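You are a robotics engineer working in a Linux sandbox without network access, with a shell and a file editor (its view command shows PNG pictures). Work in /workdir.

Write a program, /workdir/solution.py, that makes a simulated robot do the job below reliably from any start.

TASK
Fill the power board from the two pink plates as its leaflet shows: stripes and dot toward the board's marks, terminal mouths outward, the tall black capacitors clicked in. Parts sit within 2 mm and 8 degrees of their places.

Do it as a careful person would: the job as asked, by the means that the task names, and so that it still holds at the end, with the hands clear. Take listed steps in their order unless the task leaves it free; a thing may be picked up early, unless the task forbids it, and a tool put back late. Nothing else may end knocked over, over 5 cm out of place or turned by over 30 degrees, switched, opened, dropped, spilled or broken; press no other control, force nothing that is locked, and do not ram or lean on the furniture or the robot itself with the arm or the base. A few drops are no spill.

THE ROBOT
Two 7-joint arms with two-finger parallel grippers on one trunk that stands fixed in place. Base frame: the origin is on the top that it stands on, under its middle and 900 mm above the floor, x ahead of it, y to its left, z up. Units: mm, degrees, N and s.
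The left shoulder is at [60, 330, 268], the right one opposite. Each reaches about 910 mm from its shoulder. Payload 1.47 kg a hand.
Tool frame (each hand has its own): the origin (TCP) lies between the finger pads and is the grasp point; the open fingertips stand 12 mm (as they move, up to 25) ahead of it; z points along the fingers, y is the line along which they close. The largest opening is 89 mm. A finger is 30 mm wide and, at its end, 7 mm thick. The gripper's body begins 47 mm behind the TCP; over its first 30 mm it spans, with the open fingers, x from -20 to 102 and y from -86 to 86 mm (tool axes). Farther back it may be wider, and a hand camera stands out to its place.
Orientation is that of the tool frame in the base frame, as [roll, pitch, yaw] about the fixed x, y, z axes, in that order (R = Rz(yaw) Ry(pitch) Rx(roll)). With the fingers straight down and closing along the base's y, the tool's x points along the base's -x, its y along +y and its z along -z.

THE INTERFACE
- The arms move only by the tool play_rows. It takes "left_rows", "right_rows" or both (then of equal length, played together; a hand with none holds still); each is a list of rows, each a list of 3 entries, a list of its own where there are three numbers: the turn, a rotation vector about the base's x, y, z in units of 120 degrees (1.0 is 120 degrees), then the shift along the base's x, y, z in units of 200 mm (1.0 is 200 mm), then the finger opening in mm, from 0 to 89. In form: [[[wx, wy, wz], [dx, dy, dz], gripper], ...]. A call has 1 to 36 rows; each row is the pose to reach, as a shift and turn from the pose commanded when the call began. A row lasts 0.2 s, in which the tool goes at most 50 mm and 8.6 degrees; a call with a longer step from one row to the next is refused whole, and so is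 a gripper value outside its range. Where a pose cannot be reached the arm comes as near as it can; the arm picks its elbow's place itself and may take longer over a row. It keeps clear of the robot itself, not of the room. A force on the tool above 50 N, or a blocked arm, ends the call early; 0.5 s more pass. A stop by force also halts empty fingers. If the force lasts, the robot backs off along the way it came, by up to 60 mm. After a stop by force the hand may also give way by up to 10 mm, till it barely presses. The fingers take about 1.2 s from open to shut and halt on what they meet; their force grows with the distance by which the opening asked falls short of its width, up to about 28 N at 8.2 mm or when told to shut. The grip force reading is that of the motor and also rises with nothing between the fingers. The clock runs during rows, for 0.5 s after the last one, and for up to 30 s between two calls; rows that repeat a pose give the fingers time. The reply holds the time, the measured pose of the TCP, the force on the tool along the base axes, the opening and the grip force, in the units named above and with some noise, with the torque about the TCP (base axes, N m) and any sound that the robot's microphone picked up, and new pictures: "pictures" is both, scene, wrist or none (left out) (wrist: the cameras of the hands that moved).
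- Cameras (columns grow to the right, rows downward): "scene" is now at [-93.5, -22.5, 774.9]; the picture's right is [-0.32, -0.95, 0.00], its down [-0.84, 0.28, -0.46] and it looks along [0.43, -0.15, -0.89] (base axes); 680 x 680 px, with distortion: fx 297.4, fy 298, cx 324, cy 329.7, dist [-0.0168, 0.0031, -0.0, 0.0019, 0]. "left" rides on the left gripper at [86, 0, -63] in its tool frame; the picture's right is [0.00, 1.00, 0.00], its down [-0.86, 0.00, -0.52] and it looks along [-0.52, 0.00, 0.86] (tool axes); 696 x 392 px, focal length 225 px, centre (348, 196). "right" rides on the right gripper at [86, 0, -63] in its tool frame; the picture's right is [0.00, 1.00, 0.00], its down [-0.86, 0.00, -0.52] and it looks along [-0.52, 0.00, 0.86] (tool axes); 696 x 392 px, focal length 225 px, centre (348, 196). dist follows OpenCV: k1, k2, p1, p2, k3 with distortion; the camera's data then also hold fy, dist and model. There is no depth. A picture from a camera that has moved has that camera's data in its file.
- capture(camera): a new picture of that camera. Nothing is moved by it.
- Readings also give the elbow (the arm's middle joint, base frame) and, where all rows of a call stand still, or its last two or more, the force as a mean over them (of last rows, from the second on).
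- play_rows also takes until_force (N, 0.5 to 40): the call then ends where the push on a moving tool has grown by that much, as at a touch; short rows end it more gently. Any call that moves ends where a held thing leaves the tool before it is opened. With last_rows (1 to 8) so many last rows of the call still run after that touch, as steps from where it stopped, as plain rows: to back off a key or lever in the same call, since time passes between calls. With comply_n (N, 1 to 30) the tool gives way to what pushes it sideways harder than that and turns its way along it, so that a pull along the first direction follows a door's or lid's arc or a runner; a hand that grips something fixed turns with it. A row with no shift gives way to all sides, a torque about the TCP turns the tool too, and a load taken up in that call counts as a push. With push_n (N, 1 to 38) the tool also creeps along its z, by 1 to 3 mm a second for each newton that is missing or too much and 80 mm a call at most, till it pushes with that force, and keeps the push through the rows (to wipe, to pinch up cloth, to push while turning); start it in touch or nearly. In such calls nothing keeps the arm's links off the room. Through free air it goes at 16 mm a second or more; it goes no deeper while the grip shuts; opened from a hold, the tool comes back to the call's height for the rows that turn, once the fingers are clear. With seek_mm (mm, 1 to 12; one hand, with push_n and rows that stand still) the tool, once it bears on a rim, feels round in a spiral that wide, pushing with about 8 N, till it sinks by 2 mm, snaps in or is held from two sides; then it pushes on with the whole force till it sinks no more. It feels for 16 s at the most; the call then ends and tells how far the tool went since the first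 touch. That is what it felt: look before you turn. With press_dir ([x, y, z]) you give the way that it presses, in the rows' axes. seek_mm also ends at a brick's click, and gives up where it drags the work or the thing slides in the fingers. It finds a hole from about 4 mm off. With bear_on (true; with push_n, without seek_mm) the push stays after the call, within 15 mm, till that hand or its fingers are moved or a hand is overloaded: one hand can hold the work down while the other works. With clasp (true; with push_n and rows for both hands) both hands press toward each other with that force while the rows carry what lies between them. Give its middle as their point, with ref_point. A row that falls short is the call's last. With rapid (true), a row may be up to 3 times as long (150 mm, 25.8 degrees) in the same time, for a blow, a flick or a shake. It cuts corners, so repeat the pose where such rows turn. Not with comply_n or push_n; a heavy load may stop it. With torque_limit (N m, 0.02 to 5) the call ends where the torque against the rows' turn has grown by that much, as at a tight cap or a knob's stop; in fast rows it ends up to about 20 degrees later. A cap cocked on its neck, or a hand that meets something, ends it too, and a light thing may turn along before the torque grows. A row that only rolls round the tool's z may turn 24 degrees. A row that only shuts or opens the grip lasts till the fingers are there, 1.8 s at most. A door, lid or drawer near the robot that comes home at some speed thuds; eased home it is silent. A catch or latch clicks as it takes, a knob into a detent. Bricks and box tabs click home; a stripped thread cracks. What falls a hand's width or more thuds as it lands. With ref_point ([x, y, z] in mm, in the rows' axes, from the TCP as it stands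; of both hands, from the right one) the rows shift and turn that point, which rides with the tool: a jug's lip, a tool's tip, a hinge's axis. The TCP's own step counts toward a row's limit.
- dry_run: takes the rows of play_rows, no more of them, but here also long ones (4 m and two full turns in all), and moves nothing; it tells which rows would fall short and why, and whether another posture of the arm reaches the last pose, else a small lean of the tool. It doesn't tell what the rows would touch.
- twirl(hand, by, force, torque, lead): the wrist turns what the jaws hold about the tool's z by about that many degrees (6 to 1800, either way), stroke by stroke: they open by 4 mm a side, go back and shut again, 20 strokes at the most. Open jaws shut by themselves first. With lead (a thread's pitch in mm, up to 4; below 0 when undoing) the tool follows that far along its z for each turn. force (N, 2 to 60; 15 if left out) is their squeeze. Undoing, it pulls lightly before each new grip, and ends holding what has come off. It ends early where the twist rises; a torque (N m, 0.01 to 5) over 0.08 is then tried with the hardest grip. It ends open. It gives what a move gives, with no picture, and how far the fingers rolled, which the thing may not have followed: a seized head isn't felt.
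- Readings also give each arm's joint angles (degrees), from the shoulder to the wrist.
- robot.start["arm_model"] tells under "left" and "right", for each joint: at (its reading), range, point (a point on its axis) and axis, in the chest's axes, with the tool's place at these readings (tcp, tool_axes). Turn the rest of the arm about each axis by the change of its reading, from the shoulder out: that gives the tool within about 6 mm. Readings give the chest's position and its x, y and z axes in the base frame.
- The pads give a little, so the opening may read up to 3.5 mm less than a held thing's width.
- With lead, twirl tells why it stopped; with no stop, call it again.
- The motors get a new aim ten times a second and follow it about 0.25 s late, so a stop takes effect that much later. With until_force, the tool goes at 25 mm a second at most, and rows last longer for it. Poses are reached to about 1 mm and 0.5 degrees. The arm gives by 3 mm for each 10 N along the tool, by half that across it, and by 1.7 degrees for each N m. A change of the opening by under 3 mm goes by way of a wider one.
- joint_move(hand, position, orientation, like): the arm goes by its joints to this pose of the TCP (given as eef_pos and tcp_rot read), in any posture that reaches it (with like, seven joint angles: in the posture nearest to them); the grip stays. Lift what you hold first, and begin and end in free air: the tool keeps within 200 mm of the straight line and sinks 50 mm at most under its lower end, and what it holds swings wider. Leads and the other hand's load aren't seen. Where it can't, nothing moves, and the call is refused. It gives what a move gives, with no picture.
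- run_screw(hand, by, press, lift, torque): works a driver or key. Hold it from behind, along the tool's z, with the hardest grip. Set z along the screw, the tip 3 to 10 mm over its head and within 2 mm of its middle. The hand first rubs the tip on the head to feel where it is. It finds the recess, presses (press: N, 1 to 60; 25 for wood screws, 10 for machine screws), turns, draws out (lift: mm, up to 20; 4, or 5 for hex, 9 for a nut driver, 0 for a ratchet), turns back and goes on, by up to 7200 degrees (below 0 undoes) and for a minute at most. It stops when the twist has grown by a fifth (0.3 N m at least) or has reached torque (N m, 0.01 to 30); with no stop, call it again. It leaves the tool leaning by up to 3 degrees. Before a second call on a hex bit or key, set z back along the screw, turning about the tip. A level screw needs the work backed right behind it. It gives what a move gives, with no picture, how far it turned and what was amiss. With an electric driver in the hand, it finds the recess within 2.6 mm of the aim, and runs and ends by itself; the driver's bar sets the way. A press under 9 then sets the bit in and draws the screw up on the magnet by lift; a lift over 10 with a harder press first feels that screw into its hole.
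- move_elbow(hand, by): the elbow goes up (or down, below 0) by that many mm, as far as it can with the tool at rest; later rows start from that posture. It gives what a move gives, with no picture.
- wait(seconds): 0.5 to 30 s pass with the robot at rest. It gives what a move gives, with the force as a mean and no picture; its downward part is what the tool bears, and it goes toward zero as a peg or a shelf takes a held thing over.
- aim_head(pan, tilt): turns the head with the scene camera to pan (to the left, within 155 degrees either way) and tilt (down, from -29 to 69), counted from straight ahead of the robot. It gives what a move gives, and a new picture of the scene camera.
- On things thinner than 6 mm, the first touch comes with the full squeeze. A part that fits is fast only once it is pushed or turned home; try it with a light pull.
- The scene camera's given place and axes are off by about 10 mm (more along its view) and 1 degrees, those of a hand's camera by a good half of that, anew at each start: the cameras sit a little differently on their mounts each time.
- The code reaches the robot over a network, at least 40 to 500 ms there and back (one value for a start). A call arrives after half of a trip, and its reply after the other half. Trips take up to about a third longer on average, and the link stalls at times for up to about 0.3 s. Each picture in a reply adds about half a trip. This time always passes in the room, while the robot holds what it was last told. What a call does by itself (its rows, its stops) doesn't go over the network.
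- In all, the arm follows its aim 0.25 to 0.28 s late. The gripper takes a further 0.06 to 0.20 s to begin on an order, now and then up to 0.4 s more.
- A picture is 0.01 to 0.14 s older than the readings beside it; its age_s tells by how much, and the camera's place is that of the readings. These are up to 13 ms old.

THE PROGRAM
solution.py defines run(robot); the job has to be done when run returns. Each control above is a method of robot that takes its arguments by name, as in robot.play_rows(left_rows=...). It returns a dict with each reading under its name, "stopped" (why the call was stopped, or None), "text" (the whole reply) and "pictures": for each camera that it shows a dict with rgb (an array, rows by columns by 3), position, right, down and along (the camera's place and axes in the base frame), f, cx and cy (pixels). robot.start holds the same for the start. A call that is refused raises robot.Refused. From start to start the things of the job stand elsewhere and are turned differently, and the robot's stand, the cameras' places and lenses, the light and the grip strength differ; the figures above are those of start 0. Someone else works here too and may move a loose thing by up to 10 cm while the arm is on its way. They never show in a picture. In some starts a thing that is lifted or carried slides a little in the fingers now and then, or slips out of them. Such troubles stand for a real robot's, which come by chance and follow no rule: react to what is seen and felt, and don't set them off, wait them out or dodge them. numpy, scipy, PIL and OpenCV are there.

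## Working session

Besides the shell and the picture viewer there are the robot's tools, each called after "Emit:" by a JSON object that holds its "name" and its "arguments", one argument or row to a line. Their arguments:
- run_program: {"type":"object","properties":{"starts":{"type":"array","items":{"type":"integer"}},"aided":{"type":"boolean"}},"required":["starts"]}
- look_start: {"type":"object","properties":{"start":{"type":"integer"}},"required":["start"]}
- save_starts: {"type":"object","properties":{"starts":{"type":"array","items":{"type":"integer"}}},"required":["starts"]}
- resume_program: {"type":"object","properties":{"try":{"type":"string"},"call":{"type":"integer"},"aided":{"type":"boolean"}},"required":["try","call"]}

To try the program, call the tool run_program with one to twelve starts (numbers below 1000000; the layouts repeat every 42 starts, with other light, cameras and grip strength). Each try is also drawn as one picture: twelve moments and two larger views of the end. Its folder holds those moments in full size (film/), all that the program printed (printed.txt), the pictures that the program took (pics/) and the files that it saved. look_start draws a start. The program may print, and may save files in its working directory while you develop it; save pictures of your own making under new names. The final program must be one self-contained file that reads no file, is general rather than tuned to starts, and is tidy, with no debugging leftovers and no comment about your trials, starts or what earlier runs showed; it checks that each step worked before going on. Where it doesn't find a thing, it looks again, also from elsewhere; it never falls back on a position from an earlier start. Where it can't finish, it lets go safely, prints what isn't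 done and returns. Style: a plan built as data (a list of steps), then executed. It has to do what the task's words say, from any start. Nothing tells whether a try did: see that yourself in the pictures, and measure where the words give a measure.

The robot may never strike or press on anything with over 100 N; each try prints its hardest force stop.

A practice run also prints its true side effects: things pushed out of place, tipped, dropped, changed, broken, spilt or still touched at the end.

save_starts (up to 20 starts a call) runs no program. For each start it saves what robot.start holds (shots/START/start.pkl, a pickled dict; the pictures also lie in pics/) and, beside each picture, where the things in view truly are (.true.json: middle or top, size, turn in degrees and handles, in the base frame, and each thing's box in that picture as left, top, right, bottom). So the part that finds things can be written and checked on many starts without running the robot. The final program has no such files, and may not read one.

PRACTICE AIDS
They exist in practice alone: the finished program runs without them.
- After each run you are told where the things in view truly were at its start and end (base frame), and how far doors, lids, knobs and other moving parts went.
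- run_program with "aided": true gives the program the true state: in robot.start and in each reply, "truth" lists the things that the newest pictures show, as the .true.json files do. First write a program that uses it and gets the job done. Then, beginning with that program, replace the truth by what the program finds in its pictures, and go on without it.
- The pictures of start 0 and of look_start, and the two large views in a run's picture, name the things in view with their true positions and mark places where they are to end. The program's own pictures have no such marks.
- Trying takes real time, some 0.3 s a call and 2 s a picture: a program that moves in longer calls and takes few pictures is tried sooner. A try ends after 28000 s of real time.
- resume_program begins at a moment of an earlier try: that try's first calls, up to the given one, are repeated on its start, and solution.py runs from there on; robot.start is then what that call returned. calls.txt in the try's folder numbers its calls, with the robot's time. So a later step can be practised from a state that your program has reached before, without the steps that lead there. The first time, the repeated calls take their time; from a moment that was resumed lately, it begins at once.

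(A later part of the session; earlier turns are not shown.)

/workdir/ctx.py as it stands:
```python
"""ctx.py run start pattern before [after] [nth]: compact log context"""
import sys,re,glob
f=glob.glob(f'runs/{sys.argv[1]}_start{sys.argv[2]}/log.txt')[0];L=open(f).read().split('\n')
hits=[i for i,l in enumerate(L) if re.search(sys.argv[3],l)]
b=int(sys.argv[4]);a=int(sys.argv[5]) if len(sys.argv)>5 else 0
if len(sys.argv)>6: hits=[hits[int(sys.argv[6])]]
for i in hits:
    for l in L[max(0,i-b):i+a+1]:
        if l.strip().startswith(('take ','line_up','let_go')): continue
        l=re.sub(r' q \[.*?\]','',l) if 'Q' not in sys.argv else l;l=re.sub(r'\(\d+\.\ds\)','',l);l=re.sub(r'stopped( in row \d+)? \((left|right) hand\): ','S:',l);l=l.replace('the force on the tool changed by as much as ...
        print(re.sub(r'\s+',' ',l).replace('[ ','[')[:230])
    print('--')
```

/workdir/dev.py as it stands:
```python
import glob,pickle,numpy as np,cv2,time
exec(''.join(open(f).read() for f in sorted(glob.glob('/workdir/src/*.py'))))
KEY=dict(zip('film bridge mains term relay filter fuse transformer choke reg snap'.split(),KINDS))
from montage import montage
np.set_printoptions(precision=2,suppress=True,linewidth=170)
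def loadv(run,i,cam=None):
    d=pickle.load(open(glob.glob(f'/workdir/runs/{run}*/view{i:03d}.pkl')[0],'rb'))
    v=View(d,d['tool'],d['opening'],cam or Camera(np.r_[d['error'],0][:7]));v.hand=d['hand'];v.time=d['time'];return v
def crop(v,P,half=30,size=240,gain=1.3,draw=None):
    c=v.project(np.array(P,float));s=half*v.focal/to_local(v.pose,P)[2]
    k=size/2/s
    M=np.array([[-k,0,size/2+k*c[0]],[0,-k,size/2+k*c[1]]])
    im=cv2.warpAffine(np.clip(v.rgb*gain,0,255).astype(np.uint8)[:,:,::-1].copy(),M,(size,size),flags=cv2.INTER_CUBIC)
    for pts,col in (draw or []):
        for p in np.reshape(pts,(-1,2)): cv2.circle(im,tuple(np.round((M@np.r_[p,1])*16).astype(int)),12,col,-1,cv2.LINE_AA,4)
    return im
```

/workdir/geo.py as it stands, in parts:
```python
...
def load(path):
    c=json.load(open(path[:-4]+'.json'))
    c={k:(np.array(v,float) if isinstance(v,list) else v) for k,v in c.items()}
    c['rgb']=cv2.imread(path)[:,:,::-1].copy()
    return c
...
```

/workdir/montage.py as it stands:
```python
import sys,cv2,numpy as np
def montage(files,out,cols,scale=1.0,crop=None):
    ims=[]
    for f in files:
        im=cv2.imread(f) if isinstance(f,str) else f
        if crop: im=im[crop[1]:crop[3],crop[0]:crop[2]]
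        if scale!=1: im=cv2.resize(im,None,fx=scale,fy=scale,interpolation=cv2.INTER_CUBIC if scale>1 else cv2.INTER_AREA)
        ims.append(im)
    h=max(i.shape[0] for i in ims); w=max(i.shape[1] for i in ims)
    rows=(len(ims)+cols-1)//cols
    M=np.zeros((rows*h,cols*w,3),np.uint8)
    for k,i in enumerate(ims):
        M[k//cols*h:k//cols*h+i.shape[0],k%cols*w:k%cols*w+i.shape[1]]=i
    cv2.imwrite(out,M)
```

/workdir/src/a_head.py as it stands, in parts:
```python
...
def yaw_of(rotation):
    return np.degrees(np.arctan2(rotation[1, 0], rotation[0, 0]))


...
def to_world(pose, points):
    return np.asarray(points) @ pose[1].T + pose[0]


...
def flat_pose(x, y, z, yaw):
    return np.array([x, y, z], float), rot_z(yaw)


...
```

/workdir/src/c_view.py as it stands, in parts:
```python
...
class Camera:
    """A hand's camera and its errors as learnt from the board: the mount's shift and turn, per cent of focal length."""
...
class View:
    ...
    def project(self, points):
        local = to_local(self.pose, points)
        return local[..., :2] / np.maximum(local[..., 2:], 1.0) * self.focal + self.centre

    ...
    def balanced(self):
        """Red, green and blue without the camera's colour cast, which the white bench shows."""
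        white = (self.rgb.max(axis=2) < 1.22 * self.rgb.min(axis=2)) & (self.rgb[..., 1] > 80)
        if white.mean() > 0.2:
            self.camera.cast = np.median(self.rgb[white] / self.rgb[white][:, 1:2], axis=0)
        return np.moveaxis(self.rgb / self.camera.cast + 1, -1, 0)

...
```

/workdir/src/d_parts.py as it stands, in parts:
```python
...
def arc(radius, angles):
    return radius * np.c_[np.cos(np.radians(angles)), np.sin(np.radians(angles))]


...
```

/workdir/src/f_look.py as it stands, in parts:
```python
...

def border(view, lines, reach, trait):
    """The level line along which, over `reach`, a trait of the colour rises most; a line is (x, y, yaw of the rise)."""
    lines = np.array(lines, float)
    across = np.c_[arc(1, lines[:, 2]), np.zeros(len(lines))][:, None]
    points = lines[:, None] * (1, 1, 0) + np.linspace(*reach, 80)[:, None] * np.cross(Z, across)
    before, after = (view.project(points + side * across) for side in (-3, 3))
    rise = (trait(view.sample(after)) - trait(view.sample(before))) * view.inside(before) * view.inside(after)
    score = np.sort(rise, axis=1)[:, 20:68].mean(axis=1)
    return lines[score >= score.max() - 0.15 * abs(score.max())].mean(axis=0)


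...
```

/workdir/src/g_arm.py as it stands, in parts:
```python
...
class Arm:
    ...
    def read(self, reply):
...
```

View /workdir/v/a.png

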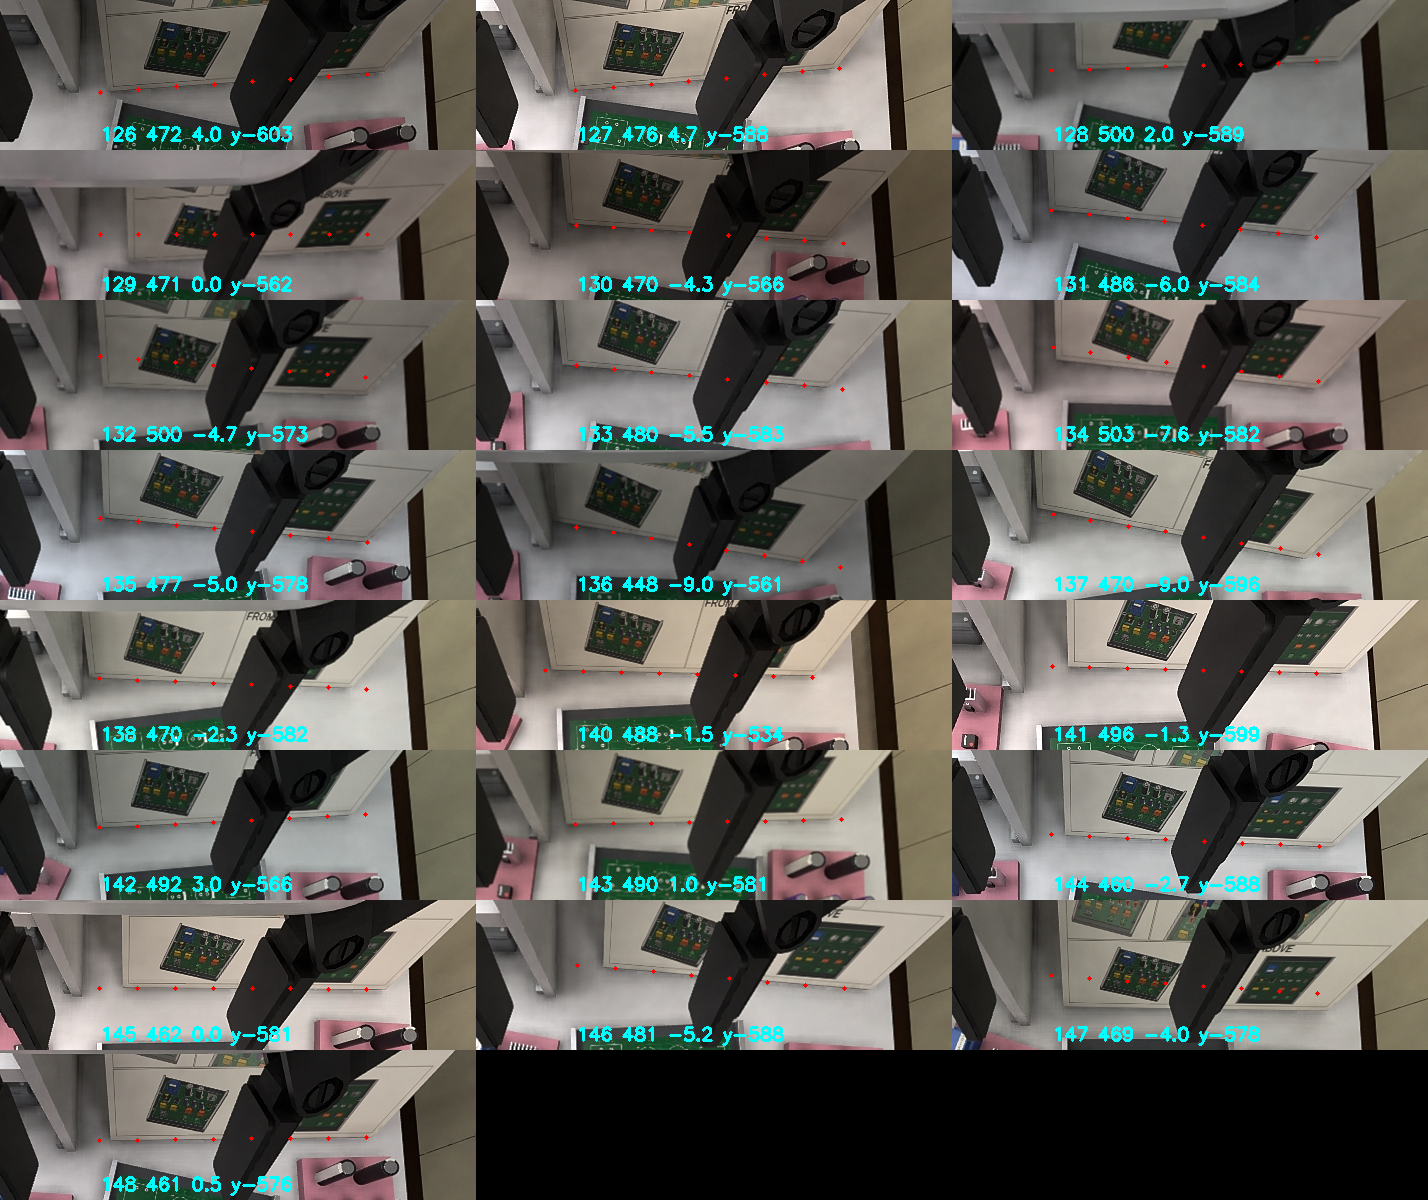

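```bash
cd /workdir; export OMP_NUM_THREADS=1; python - <<'E'
s=open('src/f_look.py').read()
s=s[:s.index('def border(')]
s+='''def border(view, trait, lines, reach):
    """The level line along which, over `reach`, a picture's trait rises most; a line is (x, y, yaw of the rise)."""
    lines = np.array(lines, float)
    across = np.c_[arc(1, lines[:, 2]), np.zeros(len(lines))][:, None]
    points = lines[:, None] * (1, 1, 0) + np.linspace(*reach, 80)[:, None] * np.cross(Z, across)
    before, after = (cv2.remap(trait, view.project(points + side * across).astype(np.float32), None, cv2.INTER_LINEAR,
                               borderValue=np.nan) for side in (-3, 3))
    score = np.sort(np.nan_to_num(after - before), axis=1)[:, 20:68].mean(axis=1)
    return lines[score >= score.max() - 0.15 * abs(score.max())].mean(axis=0)


def find_table(view):
    """The pose of the white table's near right corner."""
    blue = view.balanced[2]
    x = border(view, blue, [(x, 0, 0) for x in range(-160, 30)], (-240, -70))[0]
    y = border(view, blue, [(0, y, 90) for y in range(-680, -470)], (-430, -100))[1]
    return flat_pose(x, y, 0, 0)


def find_leaflet(view, table):
    """The pose of the middle of the leaflet's foot, where the table's white turns to cream."""
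    red, green, blue = view.balanced
    cream = np.where(blue > 0.4 * np.median(blue), (red + green) / (2 * blue), np.nan).clip(0.9, 1.15)
    lines = [(*to_world(table, (x, 280, 0))[:2], yaw) for x, yaw in product(range(480, 590, 2), range(-12, 13))]
    x, y, yaw = border(view, cream.astype(np.float32), lines, (-180, 180))
    return flat_pose(x, y, 0, yaw)


'''
open('src/f_look.py','w').write(s)
E
cat > /tmp/m.py <<'E'
from dev import *
import re
ims=[]
for d in sorted(glob.glob('runs/01[2356]_*')):
    s=int(d.split('start')[1]);k=s%42
    v=loadv(d[5:],0,Camera())
    t=flat_pose(-48-50*(k in(21,3,6)),-580+50*(k in(14,33)),0,0)
    l=find_leaflet(v,t);y=find_table(v)[0][1]
    im=np.clip(v.rgb*1.2,0,255).astype(np.uint8)[:,:,::-1].copy()
    for p in v.project(to_world(l,np.linspace(-215,215,8)[:,None]*Y)): cv2.circle(im,tuple(np.round(p).astype(int)),2,(0,0,255),-1)
    for p in v.project(to_world(t,[(498,528,0),(498,547,0),(498,528,60)])): cv2.circle(im,tuple(np.round(p).astype(int)),2,(255,0,0),-1)
    im=im[::-1,::-1][20:140,220:].copy();cv2.putText(im,'%d %.0f %.1f y%.0f'%(s,l[0][0],yaw_of(l[1]),y),(250,116),0,0.5,(255,255,0),2);ims.append(im)
while len(ims)%3: ims.append(ims[0]*0)
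cv2.imwrite('v/a.png',np.vstack([np.hstack(ims[i:i+3]) for i in range(0,len(ims),3)]))
for s in (147,140,128,159):
    e=loadv(f'017_start{s}',8).camera
    o,c=loadv(f'017_start{s}',0,e),loadv(f'017_start{s}',1,e)
    t=find_table(c);l=find_leaflet(o,t)
    print(s,t[0],l[0],yaw_of(l[1]))
E
python - </tmp/m.py
```

```text
147 [ -97.  -579.5    0. ] [ 430.  -299.5    0. ] -0.5
140 [ -46.5 -529.5    0. ] [ 490.5 -249.5    0. ] -1.5000000000000002
128 [ -49.5 -576.     0. ] [ 505.5 -296.     0. ] 1.0
159 [ -44.5 -533.5    0. ] [ 469.5 -253.5    0. ] -0.7500000000000001
```

View /workdir/v/a.png

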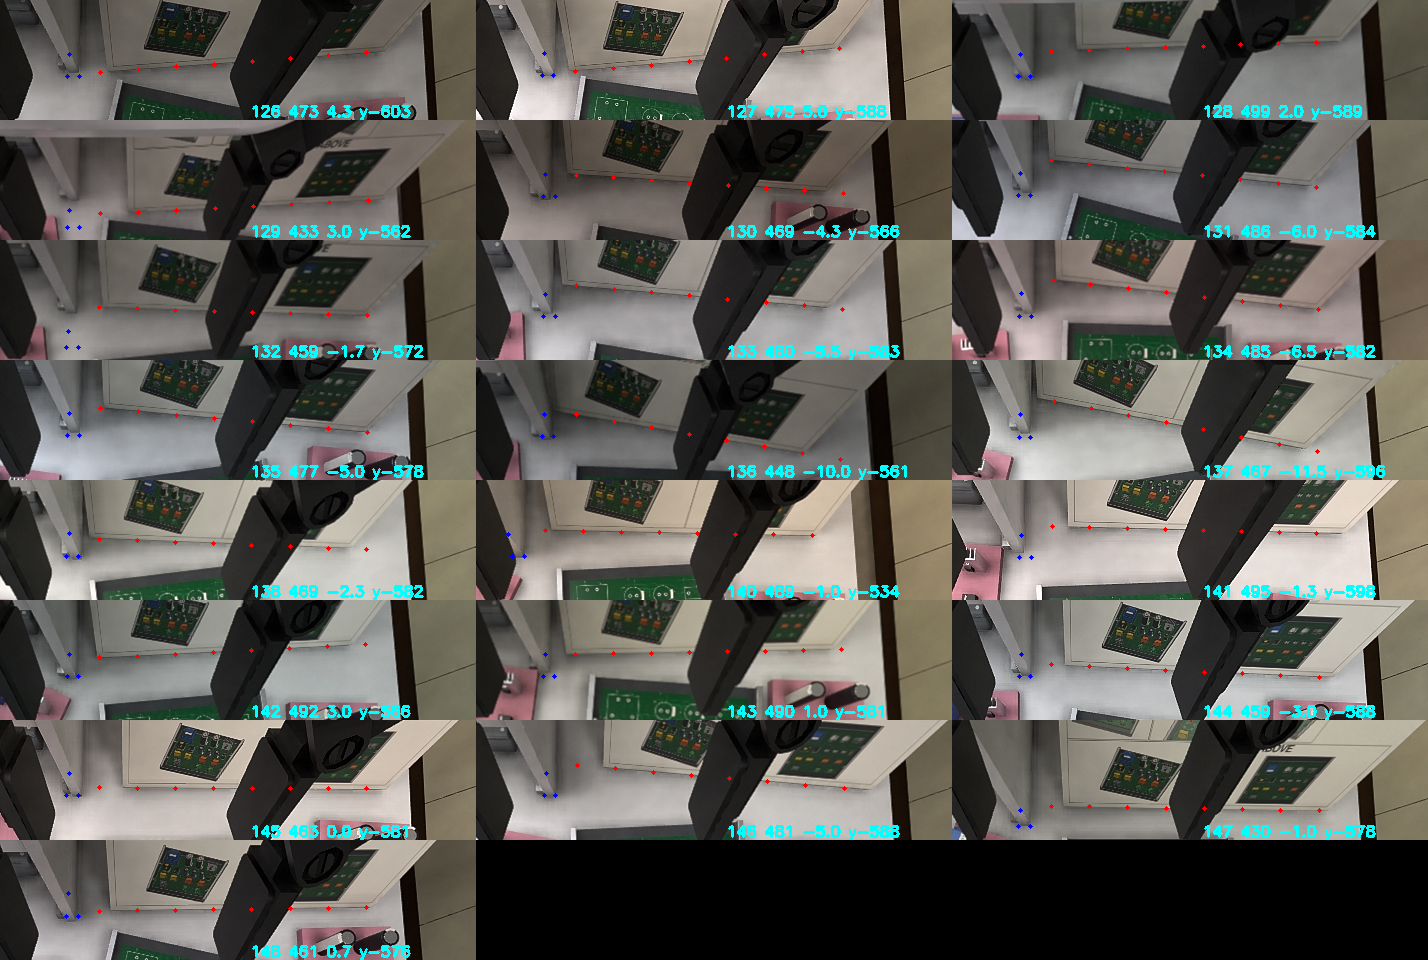

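```bash
cd /workdir; python - <<'E'
import re,glob,numpy as np
np.set_printoptions(precision=1,suppress=True,linewidth=200)
n=0
for f in sorted(glob.glob('runs/01[56]_*/log.txt')):
    cur=None;C=[]
    for l in open(f):
        if l.startswith('=='): cur=[l[3:9],[],[]];C.append(cur)
        elif 'VIEW' in l: v=int(l.split()[1])
        elif cur and l.strip().startswith('measure_held'):
            cur[1].append([float(x) for x in re.search(r'\[(.*?)\]',l).group(1).split()]);cur[2].append(v)
    for name,M,V in C:
        M=np.array(M)
        if len(M)<2: continue
        n+=1;D=M[1:]-M[0]
        if np.abs(D[:,:3]).max()>1.2 or np.abs(D[:,3:]).max()>2.5: print(f[5:17],name,V,M[0][[0,2,4]],' '.join(str(d[[0,2,4]]) for d in D))
print(n)
E
python ctx.py 016 142 'noboard|follow_board False' 25 8 1 | cut -c1-200
```

```text
015_start138 film c [18, 19, 20, 21] [ 1.2 -1.7  1.6] [ 0.2  0.  -0.5] [ 1.7 -1.4  0.3] [ 0.7 -0.5 -0.2]
015_start138 mains  [42, 43, 44, 45] [ 0.2 -0.3 -0.1] [-0.7  0.   1.8] [-0.8  0.   2.3] [-0.7  0.   2.8]
015_start138 transf [99, 100, 101, 102] [ 0.3 -0.3 -0. ] [ 0.1  0.  -0.6] [-0.1 -0.1  1.2] [ 1.6 -2.2  2.1]
015_start138 ring c [105, 106] [ 0.  -0.7 -0. ] [ 11.8   0.8 -24.4]
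015_start140 fuse h [92, 93, 94, 95] [0.3 0.5 0.1] [0. 0. 0.] [-5.   3.9  3.3] [-5.1  3.9  3.4]
016_start141 output [48, 49, 50, 51] [-0.4  0.5 -0.1] [-0.1 -0.   0.3] [-0.5 -0.   1.4] [ 1.  -1.5  2.3]
016_start141 filter [69, 70, 71, 72] [-0.5 -0.4  0.1] [-0.7  0.   1.9] [-0.7  0.   2. ] [-0.7  0.   2. ]
016_start141 ring c [106, 107] [ 0.  -0.1  0.1] [ 11.2  -0.1 -21.4]
016_start142 snap-i [130, 131, 132, 133] [ 0.6  0.6 -0.1] [ 0.1  0.  -0.1] [-0.   0.  -0.1] [-0.1  0.   0.2]
016_start144 bridge [30, 31, 32, 33] [-0.1  0.6 -0. ] [-0.9  0.   2. ] [-1.   0.   2.3] [-1.   0.   2.5]
016_start144 output [66, 67, 68, 69] [-0.8  0.4  0. ] [0.  0.  0.4] [-0.4  0.   1.2] [ 0.9 -1.2  1.8]
016_start144 filter [72, 73, 74, 75] [-0.3 -0.4  0.1] [-0.6  0.   1.3] [-0.8  0.   2.5] [-0.8  0.   2. ]
016_start145 film c [18, 19, 20, 21] [-0.3 -0.7  0. ] [-0.1  0.   0.2] [-0.4  0.   1.2] [ 1.1 -1.3  1.8]
016_start145 fuse h [91, 92, 93, 94] [-0.2  0.   0.2] [-0.9  0.6  2.2] [-1.   0.7  2.8] [-1.   0.8  2.9]
016_start145 ring c [104, 105] [-0.6  0.2  0.1] [ 14.9   1.9 -30.3]
016_start146 filter [94, 95, 96, 97] [ 0.4  0.  -0.1] [-0.6  0.   1.4] [-0.6  0.   1.8] [-0.6  0.   1.7]
016_start148 output [57, 58, 59, 60] [ 0.  -1.1 -0.2] [-0.4 -0.1  1.5] [-0.5 -0.2  2.4] [-0.6 -0.2  2.7]
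016_start148 output [63, 64, 65, 66] [-0.1 -0.1 -0.1] [ 1.1 -1.5  1.2] [ 1.3 -1.5  1.1] [ 1.3 -1.5  1.2]
016_start148 ring c [108, 109] [-0.7  0.4  0.2] [ 12.4   1.1 -25.5]
133
== filter capacitor right from [323.08 -459.6 11.99 -0. 0. 88.88] to [323.11 -219.77 19.19 0. 0. -85.32] tool [323. -460. 42. 180. 0. 89.] -> [180. 0. -85.] cost 2.6
 . r 464.0 [292.4 -307.7 107.5] F [0.1 -0.2 -0.1] g 24.0 0.0 
 . r 468.1 [322.9 -459.4 102.3] F [-0.3 -0.2 -0.3] g 24.0 0.1 
 VIEW 73 
 fit_part filter capacitor share 0.97 moved [0.06 -0.06 -0. -0. 0. -0.21] 
 . r 471.2 [322.4 -459.4 54.5] F [0.9 0. 1. ] g 24.0 0.1 
 . r 472.6 [323.1 -459.1 44.1] F [-0.1 0.3 0.1] g 24.0 0.0 
 . r 474.6 [323.2 -459. 44.2] F [-0.1 -0.1 0. ] g 16.0 28.1 
 VIEW 74 
 fit_part filter capacitor share 0.92 moved [0.17 -0.36 0. 0. -0.01 2.27] 
 fit_part filter capacitor share 0.92 moved [0.36 -0.27 -0.09 0.02 -1.93 1.42] 
 measure_held [-0.38 0.32 1.83 -0.2 -0.01 -2.44] 
 . r 476.3 [323.7 -459.8 53.1] F [0. -0.6 -0.6] g 16.0 27.9 
 . r 477.5 [323.5 -460.6 79. ] F [-1.5 -0.3 0.1] g 16.0 28.3 
 VIEW 75 
 fit_part filter capacitor share 0.91 moved [0.11 0.04 -0. -0.07 -1.38 -0.33] 
 fit_part filter capacitor share 0.92 moved [0.21 0.03 -0.01 -0.09 -1.75 -0.4 ] 
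 measure_held [-1.01 0.26 1.84 -0.27 1.38 -2.12] 
 . r 481.6 [342.3 -278.2 100.2] F [-0.5 -0.7 0.4] g 16.0 28.2 
 . r 483.3 [323.3 -220.5 87.7] F [0.8 -0.2 -0.6] g 16.0 28.1 
 VIEW 76 
 fit_part filter capacitor share 0.96 moved [0. 0.01 0. -0.05 -0.1 -0.16] 
 fit_part filter capacitor share 0.96 moved [0.07 -0.01 0.07 -0.13 -0.08 -0.16] 
 measure_held [-1.07 0.23 1.84 -0.32 1.48 -1.96] 
 follow_board False [315.47 -224.41 19.19 -85.32] 
!! line_up Trouble the board is not where it was
#### TROUBLE filter capacitor: the board is not where it was
 . r 485.5 [323.2 -220.9 87.5] F [0. -0.1 -0.3] g 23.4 0.0 
 . r 486.5 [323.3 -220.9 87.4] F [-0.2 1.1 -0.1] g 23.4 0.1 
 . r 487.9 [323.2 -220.3 95.7] F [0.3 -0.5 0.9] g 23.4 0.1 
 . r 488.8 [323.2 -220.4 95.5] F [-0.1 0.1 0.3] g 23.4 0.0 
 . r 490.8 [323.2 -220.4 95.5] F [-0. -0.1 0.2] g 88.0 0.1 
 . r 493.2 [330.2 -144.9 246.3] F [-0.8 0.4 1.1] g 88.0 0.0 
--
```

```bash
cd /workdir; export OMP_NUM_THREADS=1; python ctx.py 015 138 '== ring' 0 24 1 | cut -c1-170; python ctx.py 016 142 'follow_board False' 22 5 0 | cut -c1-170; python - <<'E'
from dev import *
ims=[]
for run,I in (('015_start138',(104,105,106)),('016_start145',(103,104,105)),('016_start142',(70,71,72)),('016_start146',(117,118,119))):
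    for i in I:
        v=loadv(run,i);ims.append(crop(v,to_world(v.tool,(0,0,20)),45,330))
cv2.imwrite('v/a.png',np.vstack([np.hstack(ims[i:i+3]+ims[i+3:i+3]) for i in range(0,12,3)]))
E
```

```text
 measure_held [-0.14 0.17 -0.01 -0.04 -0.01 0.75] 
 . r 432.4 [293.6 -302.2 83.2] F [-0.3 0. 0.6] g 13.0 27.9 
 VIEW 70 
 fit_part output relay share 0.86 moved [-0.3 0.08 0. -0.03 -0.25 0.01] 
 fit_part output relay share 0.84 moved [0.24 0.08 0.39 0.1 -0.46 -0.22] 
 measure_held [-0.57 0.06 -0.01 -0.07 0.25 0.74] 
 follow_board True [315.52 -224.37 19.25 -85.32] 
 . r 434.6 [294.9 -302.4 58.6] F [0.6 -0.8 0.1] g 13.0 28.0 
 VIEW 71 
 fit_part output relay share 0.80 moved [0.07 0.01 -0. -0.01 -0.05 0.04] 
 fit_part output relay share 0.84 moved [-0.79 0.02 -0.93 0.01 -0.24 0.1 ] 
 measure_held [-0.52 0.05 -0.01 -0.08 0.3 0.7 ] 
 follow_board True [315.47 -224.41 19.19 -85.32] 
 . r 436.0 [294.8 -302.5 56.4] F [-0.8 -0.1 0.3] g 13.0 28.1 
 . r 437.6 [294.5 -303. 53. ] F [-1.4 0.2 0.2] g 13.0 28.2 S:force 
 . r 455.4 [292. -306. 47.9] F [0.2 0.6 7.6] g 13.0 27.6 {'the right tool went since the first touch': [-1.9, -3.5, 0.3]}
 . r 456.4 [292. -306.2 48. ] F [0.3 0.3 1.4] g 13.0 28.2 
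 push_in True height 0.52 
 . r 457.8 [292. -306.1 47.9] F [0.3 -0. -0. ] g 21.1 0.1 
 . r 459.1 [292. -306.4 58.1] F [0.9 0.1 0.1] g 21.1 0.0 
 . r 460.7 [292.3 -307.7 107.4] F [0. -0.3 1.2] g 21.1 0.1 
 VIEW 72 
 follow_board False [315.47 -224.41 19.19 -85.32] 
 fit_part output relay share 0.95 moved [3.66 -1.45 0. -0. 0. -0.95] 
== filter capacitor right from [323.08 -459.6 11.99 -0. 0. 88.88] to [323.11 -219.77 19.19 0. 0. -85.32] tool [323. -460. 42. 180. 0. 89.] -> [180. 0. -85.] cost 2.6
 . r 464.0 [292.4 -307.7 107.5] F [0.1 -0.2 -0.1] g 24.0 0.0 
 . r 468.1 [322.9 -459.4 102.3] F [-0.3 -0.2 -0.3] g 24.0 0.1 
--Traceback (most recent call last):
  File "/workdir/ctx.py", line 6, in <module>
    if len(sys.argv)>6: hits=[hits[int(sys.argv[6])]]
                              ~~~~^^^^^^^^^^^^^^^^^^
IndexError: list index out of range
```

View /workdir/v/a.png

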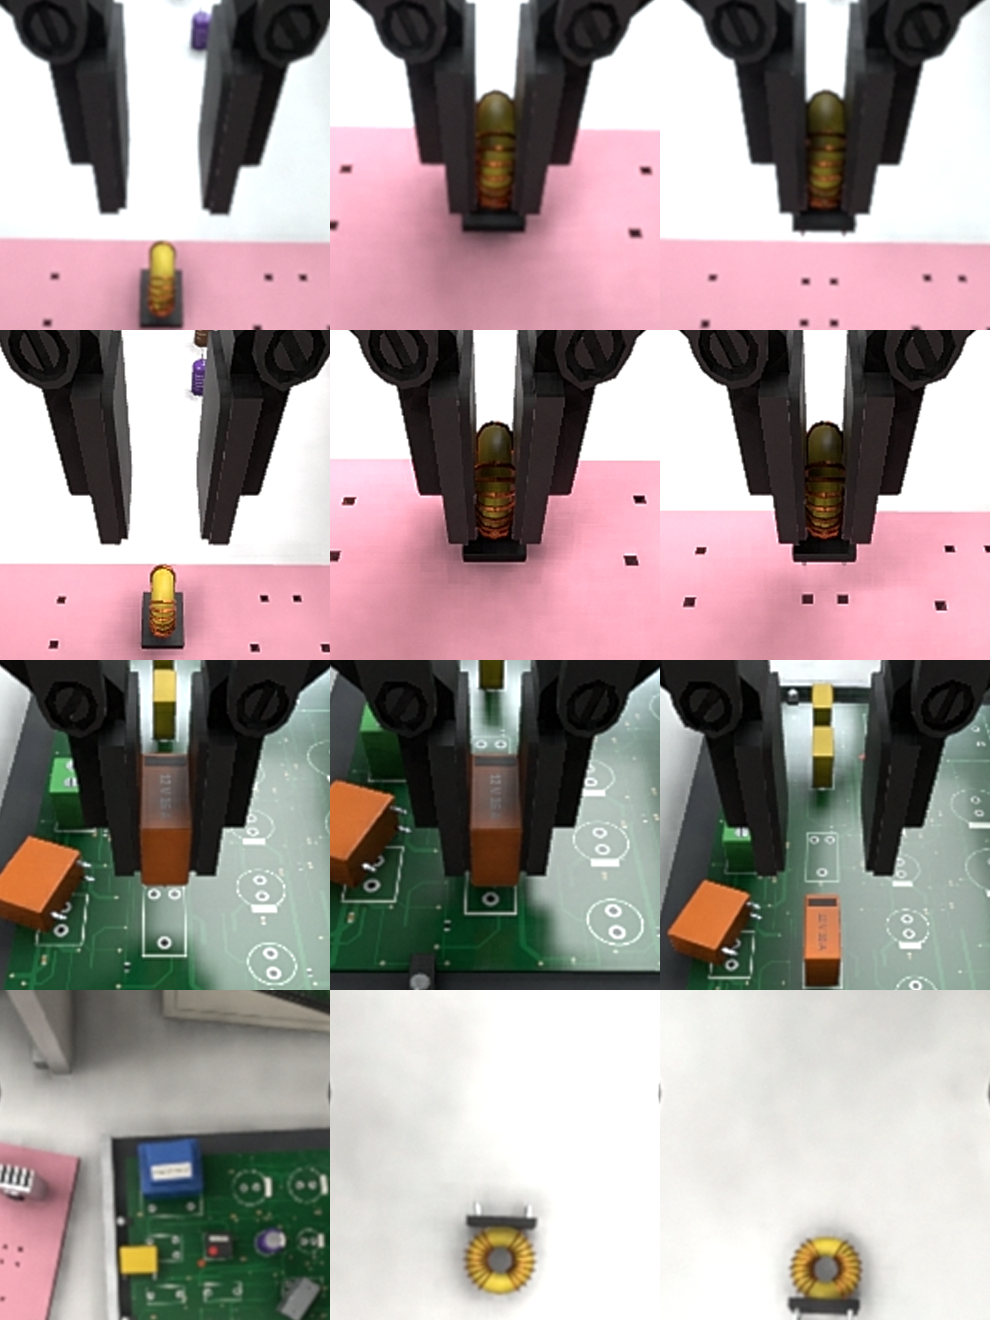

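```bash
cd /workdir; export OMP_NUM_THREADS=1; python ctx.py 016 146 'not seen in the f' 14 0 0 | cut -c1-170; python ctx.py 016 144 'is_fast' 12 16 0 | cut -c1-190;python ctx.py 016 142 'choke is not where' 6 0 0 | cut -c1-170
```

```text
!! travel NoWay the left arm has no free way
!! travel NoWay the left arm has no free way
#### drop ring choke {'name': 'ring choke', 'centre': [238.0, 326.0, 8.0], 'size': [29.0, 18.0, 36.0], 'yaw': -2.0, 'tilt': 98, 'foot_top_z': [-4.0, 19.0]}
== regulator left from [351.8 -16.05 11.98 -0.01 -0.01 -100.69] to [354.95 -289.26 19.04 0. 0. -87.16] tool [352. -16. 51. -180. -0. 169.] -> [-180. 0. -177.] cost 0.8
 . l 738.9 [237.5 287.4 82.7] F [-0.2 0. -0.2] g 43.2 0.1 
 . l 744.9 [351.6 -16.2 110.8] F [0.2 0.9 0. ] g 43.2 0.1 
 VIEW 120 
 fit_part regulator share 0.82 moved [-0.18 -0.55 -0. 0. -0. 0.2 ] 
 . l 747.6 [351.9 -16.7 62.1] F [-0.7 -0.5 0.3] g 43.2 0.1 
 . l 748.8 [352.5 -15.4 51.4] F [0.6 -0.3 -0.1] g 43.2 0.1 
 . l 750.4 [352.4 -15.9 51.6] F [-0. -0. 0.1] g 35.0 27.9 
 VIEW 121 
 fit_part regulator share 0.37 moved [-0.45 -0.48 -0.01 0.01 -0.01 1.14] 
 fit_part regulator share 0.42 moved [-0.11 1.36 -2.08 -0.37 0.02 -0.26] 
!! measure_held Trouble the regulator is not seen in the fingers
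--
 . r 710.4 [324.7 -221.1 68.3] F [0.2 0.3 -0.8] g 24.8 27.9 
 VIEW 123 
 fit_part snap-in capacitor share 0.94 moved [-0.02 -0.12 -0. -0.15 0.14 0.1 ] 
 fit_part snap-in capacitor share 0.94 moved [0.08 -0.17 -0.12 -0.25 0.21 0.02] 
 measure_held [-0.19 0.42 -0.29 0.32 0.41 -0.37] 
 follow_board True [271.99 -225.39 18.89 -99.78] 
 . r 711.4 [324.8 -220.5 65.8] F [-0.3 0.4 -0.5] g 24.8 27.4 
 . r 712.6 [325.1 -220.5 63.3] F [0.2 1.3 -1.2] g 24.8 28.2 S:force 
 . r 715.0 [325.3 -220.1 58.2] F [-1.2 -0.1 10.2] g 24.8 27.5 S:it sank and bears again, or is held from two sides {'the right tool went since the first touch': [0.2, 0.5, -5.5]}
 . r 715.8 [325.4 -220.1 58.2] F [-0.8 -0.2 -0.4] g 24.8 27.5 
 . r 717.5 [325.2 -220. 62.5] F [0.5 -0.4 0.5] g 24.8 28.0 
 . r 718.5 [325.5 -220.2 57.9] F [0.3 2.7 0. ] g 24.8 28.1 {'heard': 'snap'}
 is_fast False 
 push_in False height 0.17 
 . r 719.8 [325.1 -220.6 71.9] F [0. 0.2 -0.9] g 24.8 27.9 {'heard': 'pop'}
 VIEW 124 
 fit_part snap-in capacitor share 0.92 moved [-0.02 -0.01 -0.01 0.06 0.44 -0.11] 
 fit_part snap-in capacitor share 0.91 moved [0.05 0. -0.09 0.11 0.49 -0.07] 
 measure_held [-0.47 0.36 -0.28 0.26 0.85 -0.26] 
 follow_board True [272.04 -225.4 19.09 -99.75] 
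 . r 720.9 [324.5 -219.7 65.6] F [-0.2 0. -0.5] g 24.8 28.4 
 . r 722.9 [325.3 -219.6 58. ] F [0. -0.8 -3.5] g 24.8 27.9 S:force {'heard': 'snap'}
 push_in True height 0.07 
 . r 724.2 [325.2 -219.6 57.9] F [0.1 -0. -0.7] g 32.4 0.1 
 . r 725.4 [325. -219.7 69.2] F [0.6 -1. 0.2] g 32.4 0.1 
 . r 726.7 [324.4 -220.2 118.4] F [1. 0.7 0.5] g 32.4 0.0 
 VIEW 125 
 follow_board True [271.46 -225.21 18.78 -99.75] 
 fit_part snap-in capacitor share 0.93 moved [-0.1 0.05 0. 0. 0. 0.63] 
--
 . l 756.5 [317. 231.3 118.6] F [0. -0. 0.] g 36.5 0.0 
 . l 759.8 [388.6 98.8 161.3] F [0. -0.4 -0.3] g 36.5 0.0 
 . l 762.3 [290.6 10.1 109.7] F [1. -0.6 0.5] g 36.5 0.0 
 . l 764.7 [381.2 92.3 102.9] F [0.5 0.8 0.6] g 36.0 0.0 
 VIEW 117 
 fit_part ring choke share 0.45 moved [-2.16 1.17 0. 0. -0. -6.19] 
!! take Trouble the ring choke is not where it was
--
```

```bash
cd /workdir; export OMP_NUM_THREADS=1; cat exp6.py; python - <<'E'
from dev import *
for f in sorted(glob.glob('runs/01[56]_*/drops.pkl')):
    D=pickle.load(open(f,'rb'));r=f.split('/')[1]
    print(r,[(d['kind'][:5],loadv(r,d['overview']).hand[0],d['overview'],len(d['close']),int(bool(d.get('guess')))) for d in D])
print(D[0])
E
```

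```text
import json as _js
def _truth(robot,arm): 
    return robot.capture(camera=arm.hand).get('truth',[])
def _same(kind,t):
    return kind.name.split()[0].split('-')[0] in t['name'] and kind.name.split()[-1] in t['name']
def run(robot):
    bench=Bench(robot);out=[];rng=np.random.default_rng(int(abs(robot.start['left_eef_pos'][0])*1000+abs(robot.start['right_eef_pos'][1])*10));D=[];strays=[]
    def record(kind,carry):
        arm=bench.working;bench.forget(carry.part)
        n0=len(_views);v=next(bench.views(Z*12,BENCH_VIEWS));known=[p.middle for p in bench.parts]
        T=[t for t in _truth(robot,arm) if _same(kind,t) and min(length(np.array(t['centre'][:2])-k[:2]) for k in known)>4]
        if not T:
            list(islice(bench.views(np.r_[carry.at[:2],15],PLATE_VIEWS),1))
            T=[t for t in _truth(robot,arm) if _same(kind,t) and min(length(np.array(t['centre'][:2])-k[:2]) for k in known)>4 and t['centre'][1]<290]
        if not T: out.append(kind.name+' unseen');T=[dict(centre=np.r_[carry.at[:2],30].tolist(),tilt=90,yaw=0,guess=True)]
        t=min(T,key=lambda t:length(np.array(t['centre'][:2])-carry.at[:2]));c=np.array(t['centre'],float)
        n1=len(_views);vs=list(islice(bench.views(c+rng.uniform(-6,6,3),CLOSE_VIEWS),5))
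        D.append(dict(kind=kind.name,truth=t,overview=n0,close=list(range(n1,len(_views))),board=bench.board,plates=[(p.pose,p.ranges) for p in bench.plates.values()],parts=[(p.kind.name,p.pose,p.place,p in strays) for p in bench.parts],at=carry.at))
        _pk.dump(D,open('drops.pkl','wb'));LOG('#### drop',kind.name,t)
        up=Z if t['tilt']<45 else -Z if t['tilt']>135 else Y
        R=rest_pose(kind,up,c,t['yaw'])[1];p=Part(kind,(c-R@kind.middle,R));strays.append(p);bench.parts.append(p)
    for step in PLAN:
        if step.action is not set_part: step.action(bench,*step.details);continue
        kind,place=step.details;carry=None
        part=next((p for p in bench.parts if p.kind is kind and not p.place and p not in strays),None)
        move=part and best_move(kind,[part.pose],bench.seats(kind,place),bench.room(part),bench.hands_for(part.pose[0]))
        drop=rng.random()<(0.4 if len(kind.places)>1 else 0.65) or not move
        if part and not move: move=best_move(kind,[part.pose],[part.pose],bench.room(part),bench.hands_for(part.pose[0]))
        if not move: out.append(kind.name+' no move');continue
        try:
            carry=Carry(bench,part,move);arm=carry.arm
            try:
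                carry.take()
                if drop:
                    for _ in range(20):
                        s=rng.uniform(0.05,1.05);xy=(1-s)*part.pose[0]+s*carry.target[0]+rng.uniform(-25,25,3)*(1,1,0)
                        if min([length(xy[:2]-q.middle[:2]) for q in strays]+[99])<55: continue
                        R=rot_z(rng.uniform(-60,60))@rot_vec(rng.uniform(-8,8,3))@(arm.pose[1] if s<0.5 else carry.tool_for(carry.target)[1])
                        P=(np.r_[xy[:2],0]+Z*(rng.uniform(50,78)-to_world((0*Z,R),arm.load)[:,2].min()),R);C=Course(arm.hand,arm.opening,arm.load,bench.skyline(part))
                        try: arm.travel((q for q in postures(arm.hand,P,arm.joints) if C.leeway(q)>7),C.blocks);break
                        except NoWay: pass
                    carry.at=arm.pose[0];d=(carry.target[0]-part.pose[0])*(1,1,0);arm.move(shifted(arm.aim,d/max(1,length(d))*rng.uniform(0,12)+Z*4),grip=carry.hold.opening+4,step=6,rest=4);arm.load=None;arm.rise()
                    record(kind,carry)
                else: carry.deliver()
            except Trouble as e:
                out.append('%s: %s'%(kind.name,str(e)[:70]));LOG('#### TROUBLE',out[-1])
                carry.at=arm.pose[0];arm.load=None;arm.move(grip=carry.hold.opening,rest=1);arm.rise();record(kind,carry)
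        except Trouble as e: out.append('ABORT '+str(e)[:80]);break
    print(len(D),'drops;',' | '.join(out))
015_start138 [('film ', 'l', 26, 5, 0), ('bridg', 'l', 35, 5, 0), ('outpu', 'r', 68, 5, 0), ('ring ', 'l', 107, 0, 0), ('regul', 'l', 111, 5, 0)]
015_start140 [('film ', 'l', 20, 2, 0), ('film ', 'l', 26, 2, 0), ('mains', 'l', 38, 2, 0), ('outpu', 'r', 44, 0, 0), ('outpu', 'r', 48, 5, 0), ('outpu', 'r', 57, 5, 0), ('outpu', 'r', 66, 5, 0), ('filte', 'r', 75, 0, 0), ('filte', 'r', 79, 5, 0), ('trans', 'l', 97, 3, 0), ('ring ', 'l', 104, 2, 0)]
016_start141 [('film ', 'l', 26, 1, 0), ('bridg', 'l', 31, 5, 0), ('mains', 'l', 40, 0, 0), ('outpu', 'r', 56, 5, 0), ('filte', 'r', 77, 5, 0), ('filte', 'r', 86, 2, 0), ('fuse ', 'r', 92, 5, 0), ('trans', 'l', 101, 3, 0), ('ring ', 'l', 108, 5, 0), ('regul', 'l', 117, 2, 0)]
016_start142 [('bridg', 'l', 32, 5, 0), ('mains', 'l', 41, 1, 0), ('outpu', 'r', 52, 5, 0), ('outpu', 'r', 61, 5, 0), ('filte', 'r', 77, 5, 0), ('filte', 'r', 86, 5, 0), ('filte', 'r', 95, 5, 0), ('fuse ', 'r', 104, 5, 0), ('trans', 'l', 113, 3, 0), ('ring ', 'l', 118, 3, 0), ('regul', 'l', 125, 3, 0), ('snap-', 'r', 138, 5, 0)]
016_start144 [('mains', 'l', 38, 5, 0), ('outpu', 'r', 59, 5, 0), ('filte', 'r', 80, 5, 0), ('fuse ', 'r', 95, 5, 0), ('trans', 'l', 104, 2, 0), ('ring ', 'l', 110, 1, 0), ('regul', 'l', 115, 3, 0)]
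016_start145 [('film ', 'l', 26, 3, 0), ('outpu', 'r', 63, 5, 0), ('filte', 'r', 84, 5, 0), ('trans', 'l', 99, 3, 0), ('ring ', 'l', 106, 5, 0), ('regul', 'l', 115, 3, 0), ('snap-', 'r', 122, 5, 0)]
016_start146 [('film ', 'l', 20, 5, 0), ('film ', 'l', 29, 5, 0), ('mains', 'l', 44, 5, 0), ('outpu', 'r', 53, 0, 0), ('outpu', 'r', 57, 5, 0), ('outpu', 'r', 66, 5, 0), ('filte', 'r', 87, 5, 0), ('trans', 'l', 108, 5, 0), ('ring ', 'l', 117, 2, 0), ('regul', 'l', 122, 5, 0), ('snap-', 'r', 131, 5, 0)]
016_start148 [('film ', 'l', 20, 5, 0), ('mains', 'l', 41, 5, 0), ('outpu', 'r', 50, 5, 0), ('outpu', 'r', 71, 5, 0), ('trans', 'l', 104, 2, 0), ('ring ', 'l', 110, 5, 0), ('regul', 'l', 119, 5, 0), ('snap-', 'r', 128, 5, 0), ('snap-', 'r', 138, 5, 0)]
{'kind': 'film capacitor', 'truth': {'name': 'film capacitor', 'centre': [275.0, -137.0, 24.0], 'size': [26.0, 11.0, 24.0], 'yaw': 10.0, 'tilt': 90, 'foot_top_z': [18.0, 29.0]}, 'overview': 20, 'close': [21, 22, 23, 24, 25], 'board': (array([ 303.34, -212.92,   19.  ]), array([[-0.22,  0.98,  0.  ],
       [-0.98, -0.22,  0.  ],
       [ 0.  ,  0.  ,  1.  ]])), 'plates': [((array([ 330.37, -476.73,   12.  ]), array([[ 1.  , -0.01,  0.  ],
       [ 0.01,  1.  ,  0.  ],
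       [ 0.  ,  0.  ,  1.  ]])), ((np.float64(-103.63570404052734), np.float64(103.63570404052734)), (np.float64(-68.97510528564453), np.float64(68.97510528564453)), (-12.0, 0))), ((array([276.91,  29.72,  12.  ]), array([[-1.  , -0.06,  0.  ],
       [ 0.06, -1.  ,  0.  ],
       [ 0.  ,  0.  ,  1.  ]])), ((np.float64(-103.82865905761719), np.float64(103.82865905761719)), (np.float64(-69.04124450683594), np.float64(69.04124450683594)), (-12.0, 0)))], 'parts': [('filter capacitor', (array([ 352.07, -476.28,   12.  ]), array([[ 0.01, -1.  , -0.  ],
       [ 1.  ,  0.01,  0.  ],
       [-0.  , -0.  ,  1.  ]])), None, False), ('filter capacitor', (array([ 352.99, -524.29,   12.  ]), array([[-1., -0., -0.],
       [ 0., -1.,  0.],
       [-0.,  0.,  1.]])), None, False), ('output terminal', (array([ 257.16, -430.26,   12.  ]), array([[ 0.03,  1.  , -0.  ],
       [-1.  ,  0.03,  0.  ],
       [ 0.  ,  0.  ,  1.  ]])), None, False), ('snap-in capacitor', (array([ 402.37, -495.17,   11.99]), array([[ 1.  , -0.01, -0.  ],
       [ 0.01,  1.  , -0.  ],
       [ 0.  ,  0.  ,  1.  ]])), None, False), ('output relay', (array([ 304.73, -509.31,   12.  ]), array([[ 0.02,  1.  , -0.  ],
       [-1.  ,  0.02,  0.  ],
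       [ 0.  , -0.  ,  1.  ]])), None, False), ('output relay', (array([ 303.3 , -439.41,   12.  ]), array([[-0.03, -1.  , -0.  ],
       [ 1.  , -0.03,  0.  ],
       [-0.  , -0.  ,  1.  ]])), None, False), ('fuse holder', (array([ 258.94, -526.36,   12.  ]), array([[-1.  ,  0.03, -0.  ],
       [-0.03, -1.  ,  0.  ],
       [-0.  ,  0.  ,  1.  ]])), None, False), ('snap-in capacitor', (array([ 401.09, -435.34,   11.99]), array([[-0.01, -1.  ,  0.  ],
       [ 1.  , -0.01, -0.  ],
       [ 0.  ,  0.  ,  1.  ]])), None, False), ('output terminal', (array([ 258.14, -478.24,   12.  ]), array([[-0.02, -1.  , -0.  ],
       [ 1.  , -0.02,  0.  ],
       [-0.  , -0.  ,  1.  ]])), None, False), ('filter capacitor', (array([ 351.06, -428.34,   12.  ]), array([[-0.01,  1.  ,  0.  ],
       [-1.  , -0.01,  0.  ],
       [ 0.  , -0.  ,  1.  ]])), None, False), ('mains terminal', (array([203.12,  34.26,  12.  ]), array([[-0.06,  1.  ,  0.  ],
       [-1.  , -0.06, -0.  ],
       [ 0.  , -0.  ,  1.  ]])), None, False), ('transformer', (array([350.94,  63.67,  12.02]), array([[ 1.  ,  0.06,  0.  ],
       [-0.06,  1.  , -0.  ],
       [-0.  ,  0.  ,  1.  ]])), None, False), ('bridge rectifier', (array([292.98,  -5.01,  12.  ]), array([[ 1.  ,  0.06,  0.  ],
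       [-0.06,  1.  ,  0.  ],
       [-0.  , -0.  ,  1.  ]])), None, False), ('film capacitor', (array([246.99,  -2.37,  12.  ]), array([[-1.  , -0.06,  0.  ],
       [ 0.06, -1.  ,  0.  ],
       [ 0.  ,  0.  ,  1.  ]])), None, False), ('ring choke', (array([297.12,  66.7 ,  12.  ]), array([[-0.06,  1.  , -0.  ],
       [-1.  , -0.06, -0.  ],
       [-0.  ,  0.  ,  1.  ]])), None, False), ('regulator', (array([346.42,  -8.02,  11.99]), array([[-0.06,  1.  ,  0.  ],
       [-1.  , -0.06, -0.  ],
       [-0.  , -0.  ,  1.  ]])), None, False)], 'at': array([ 272.9, -121.3,  102.6])}
```

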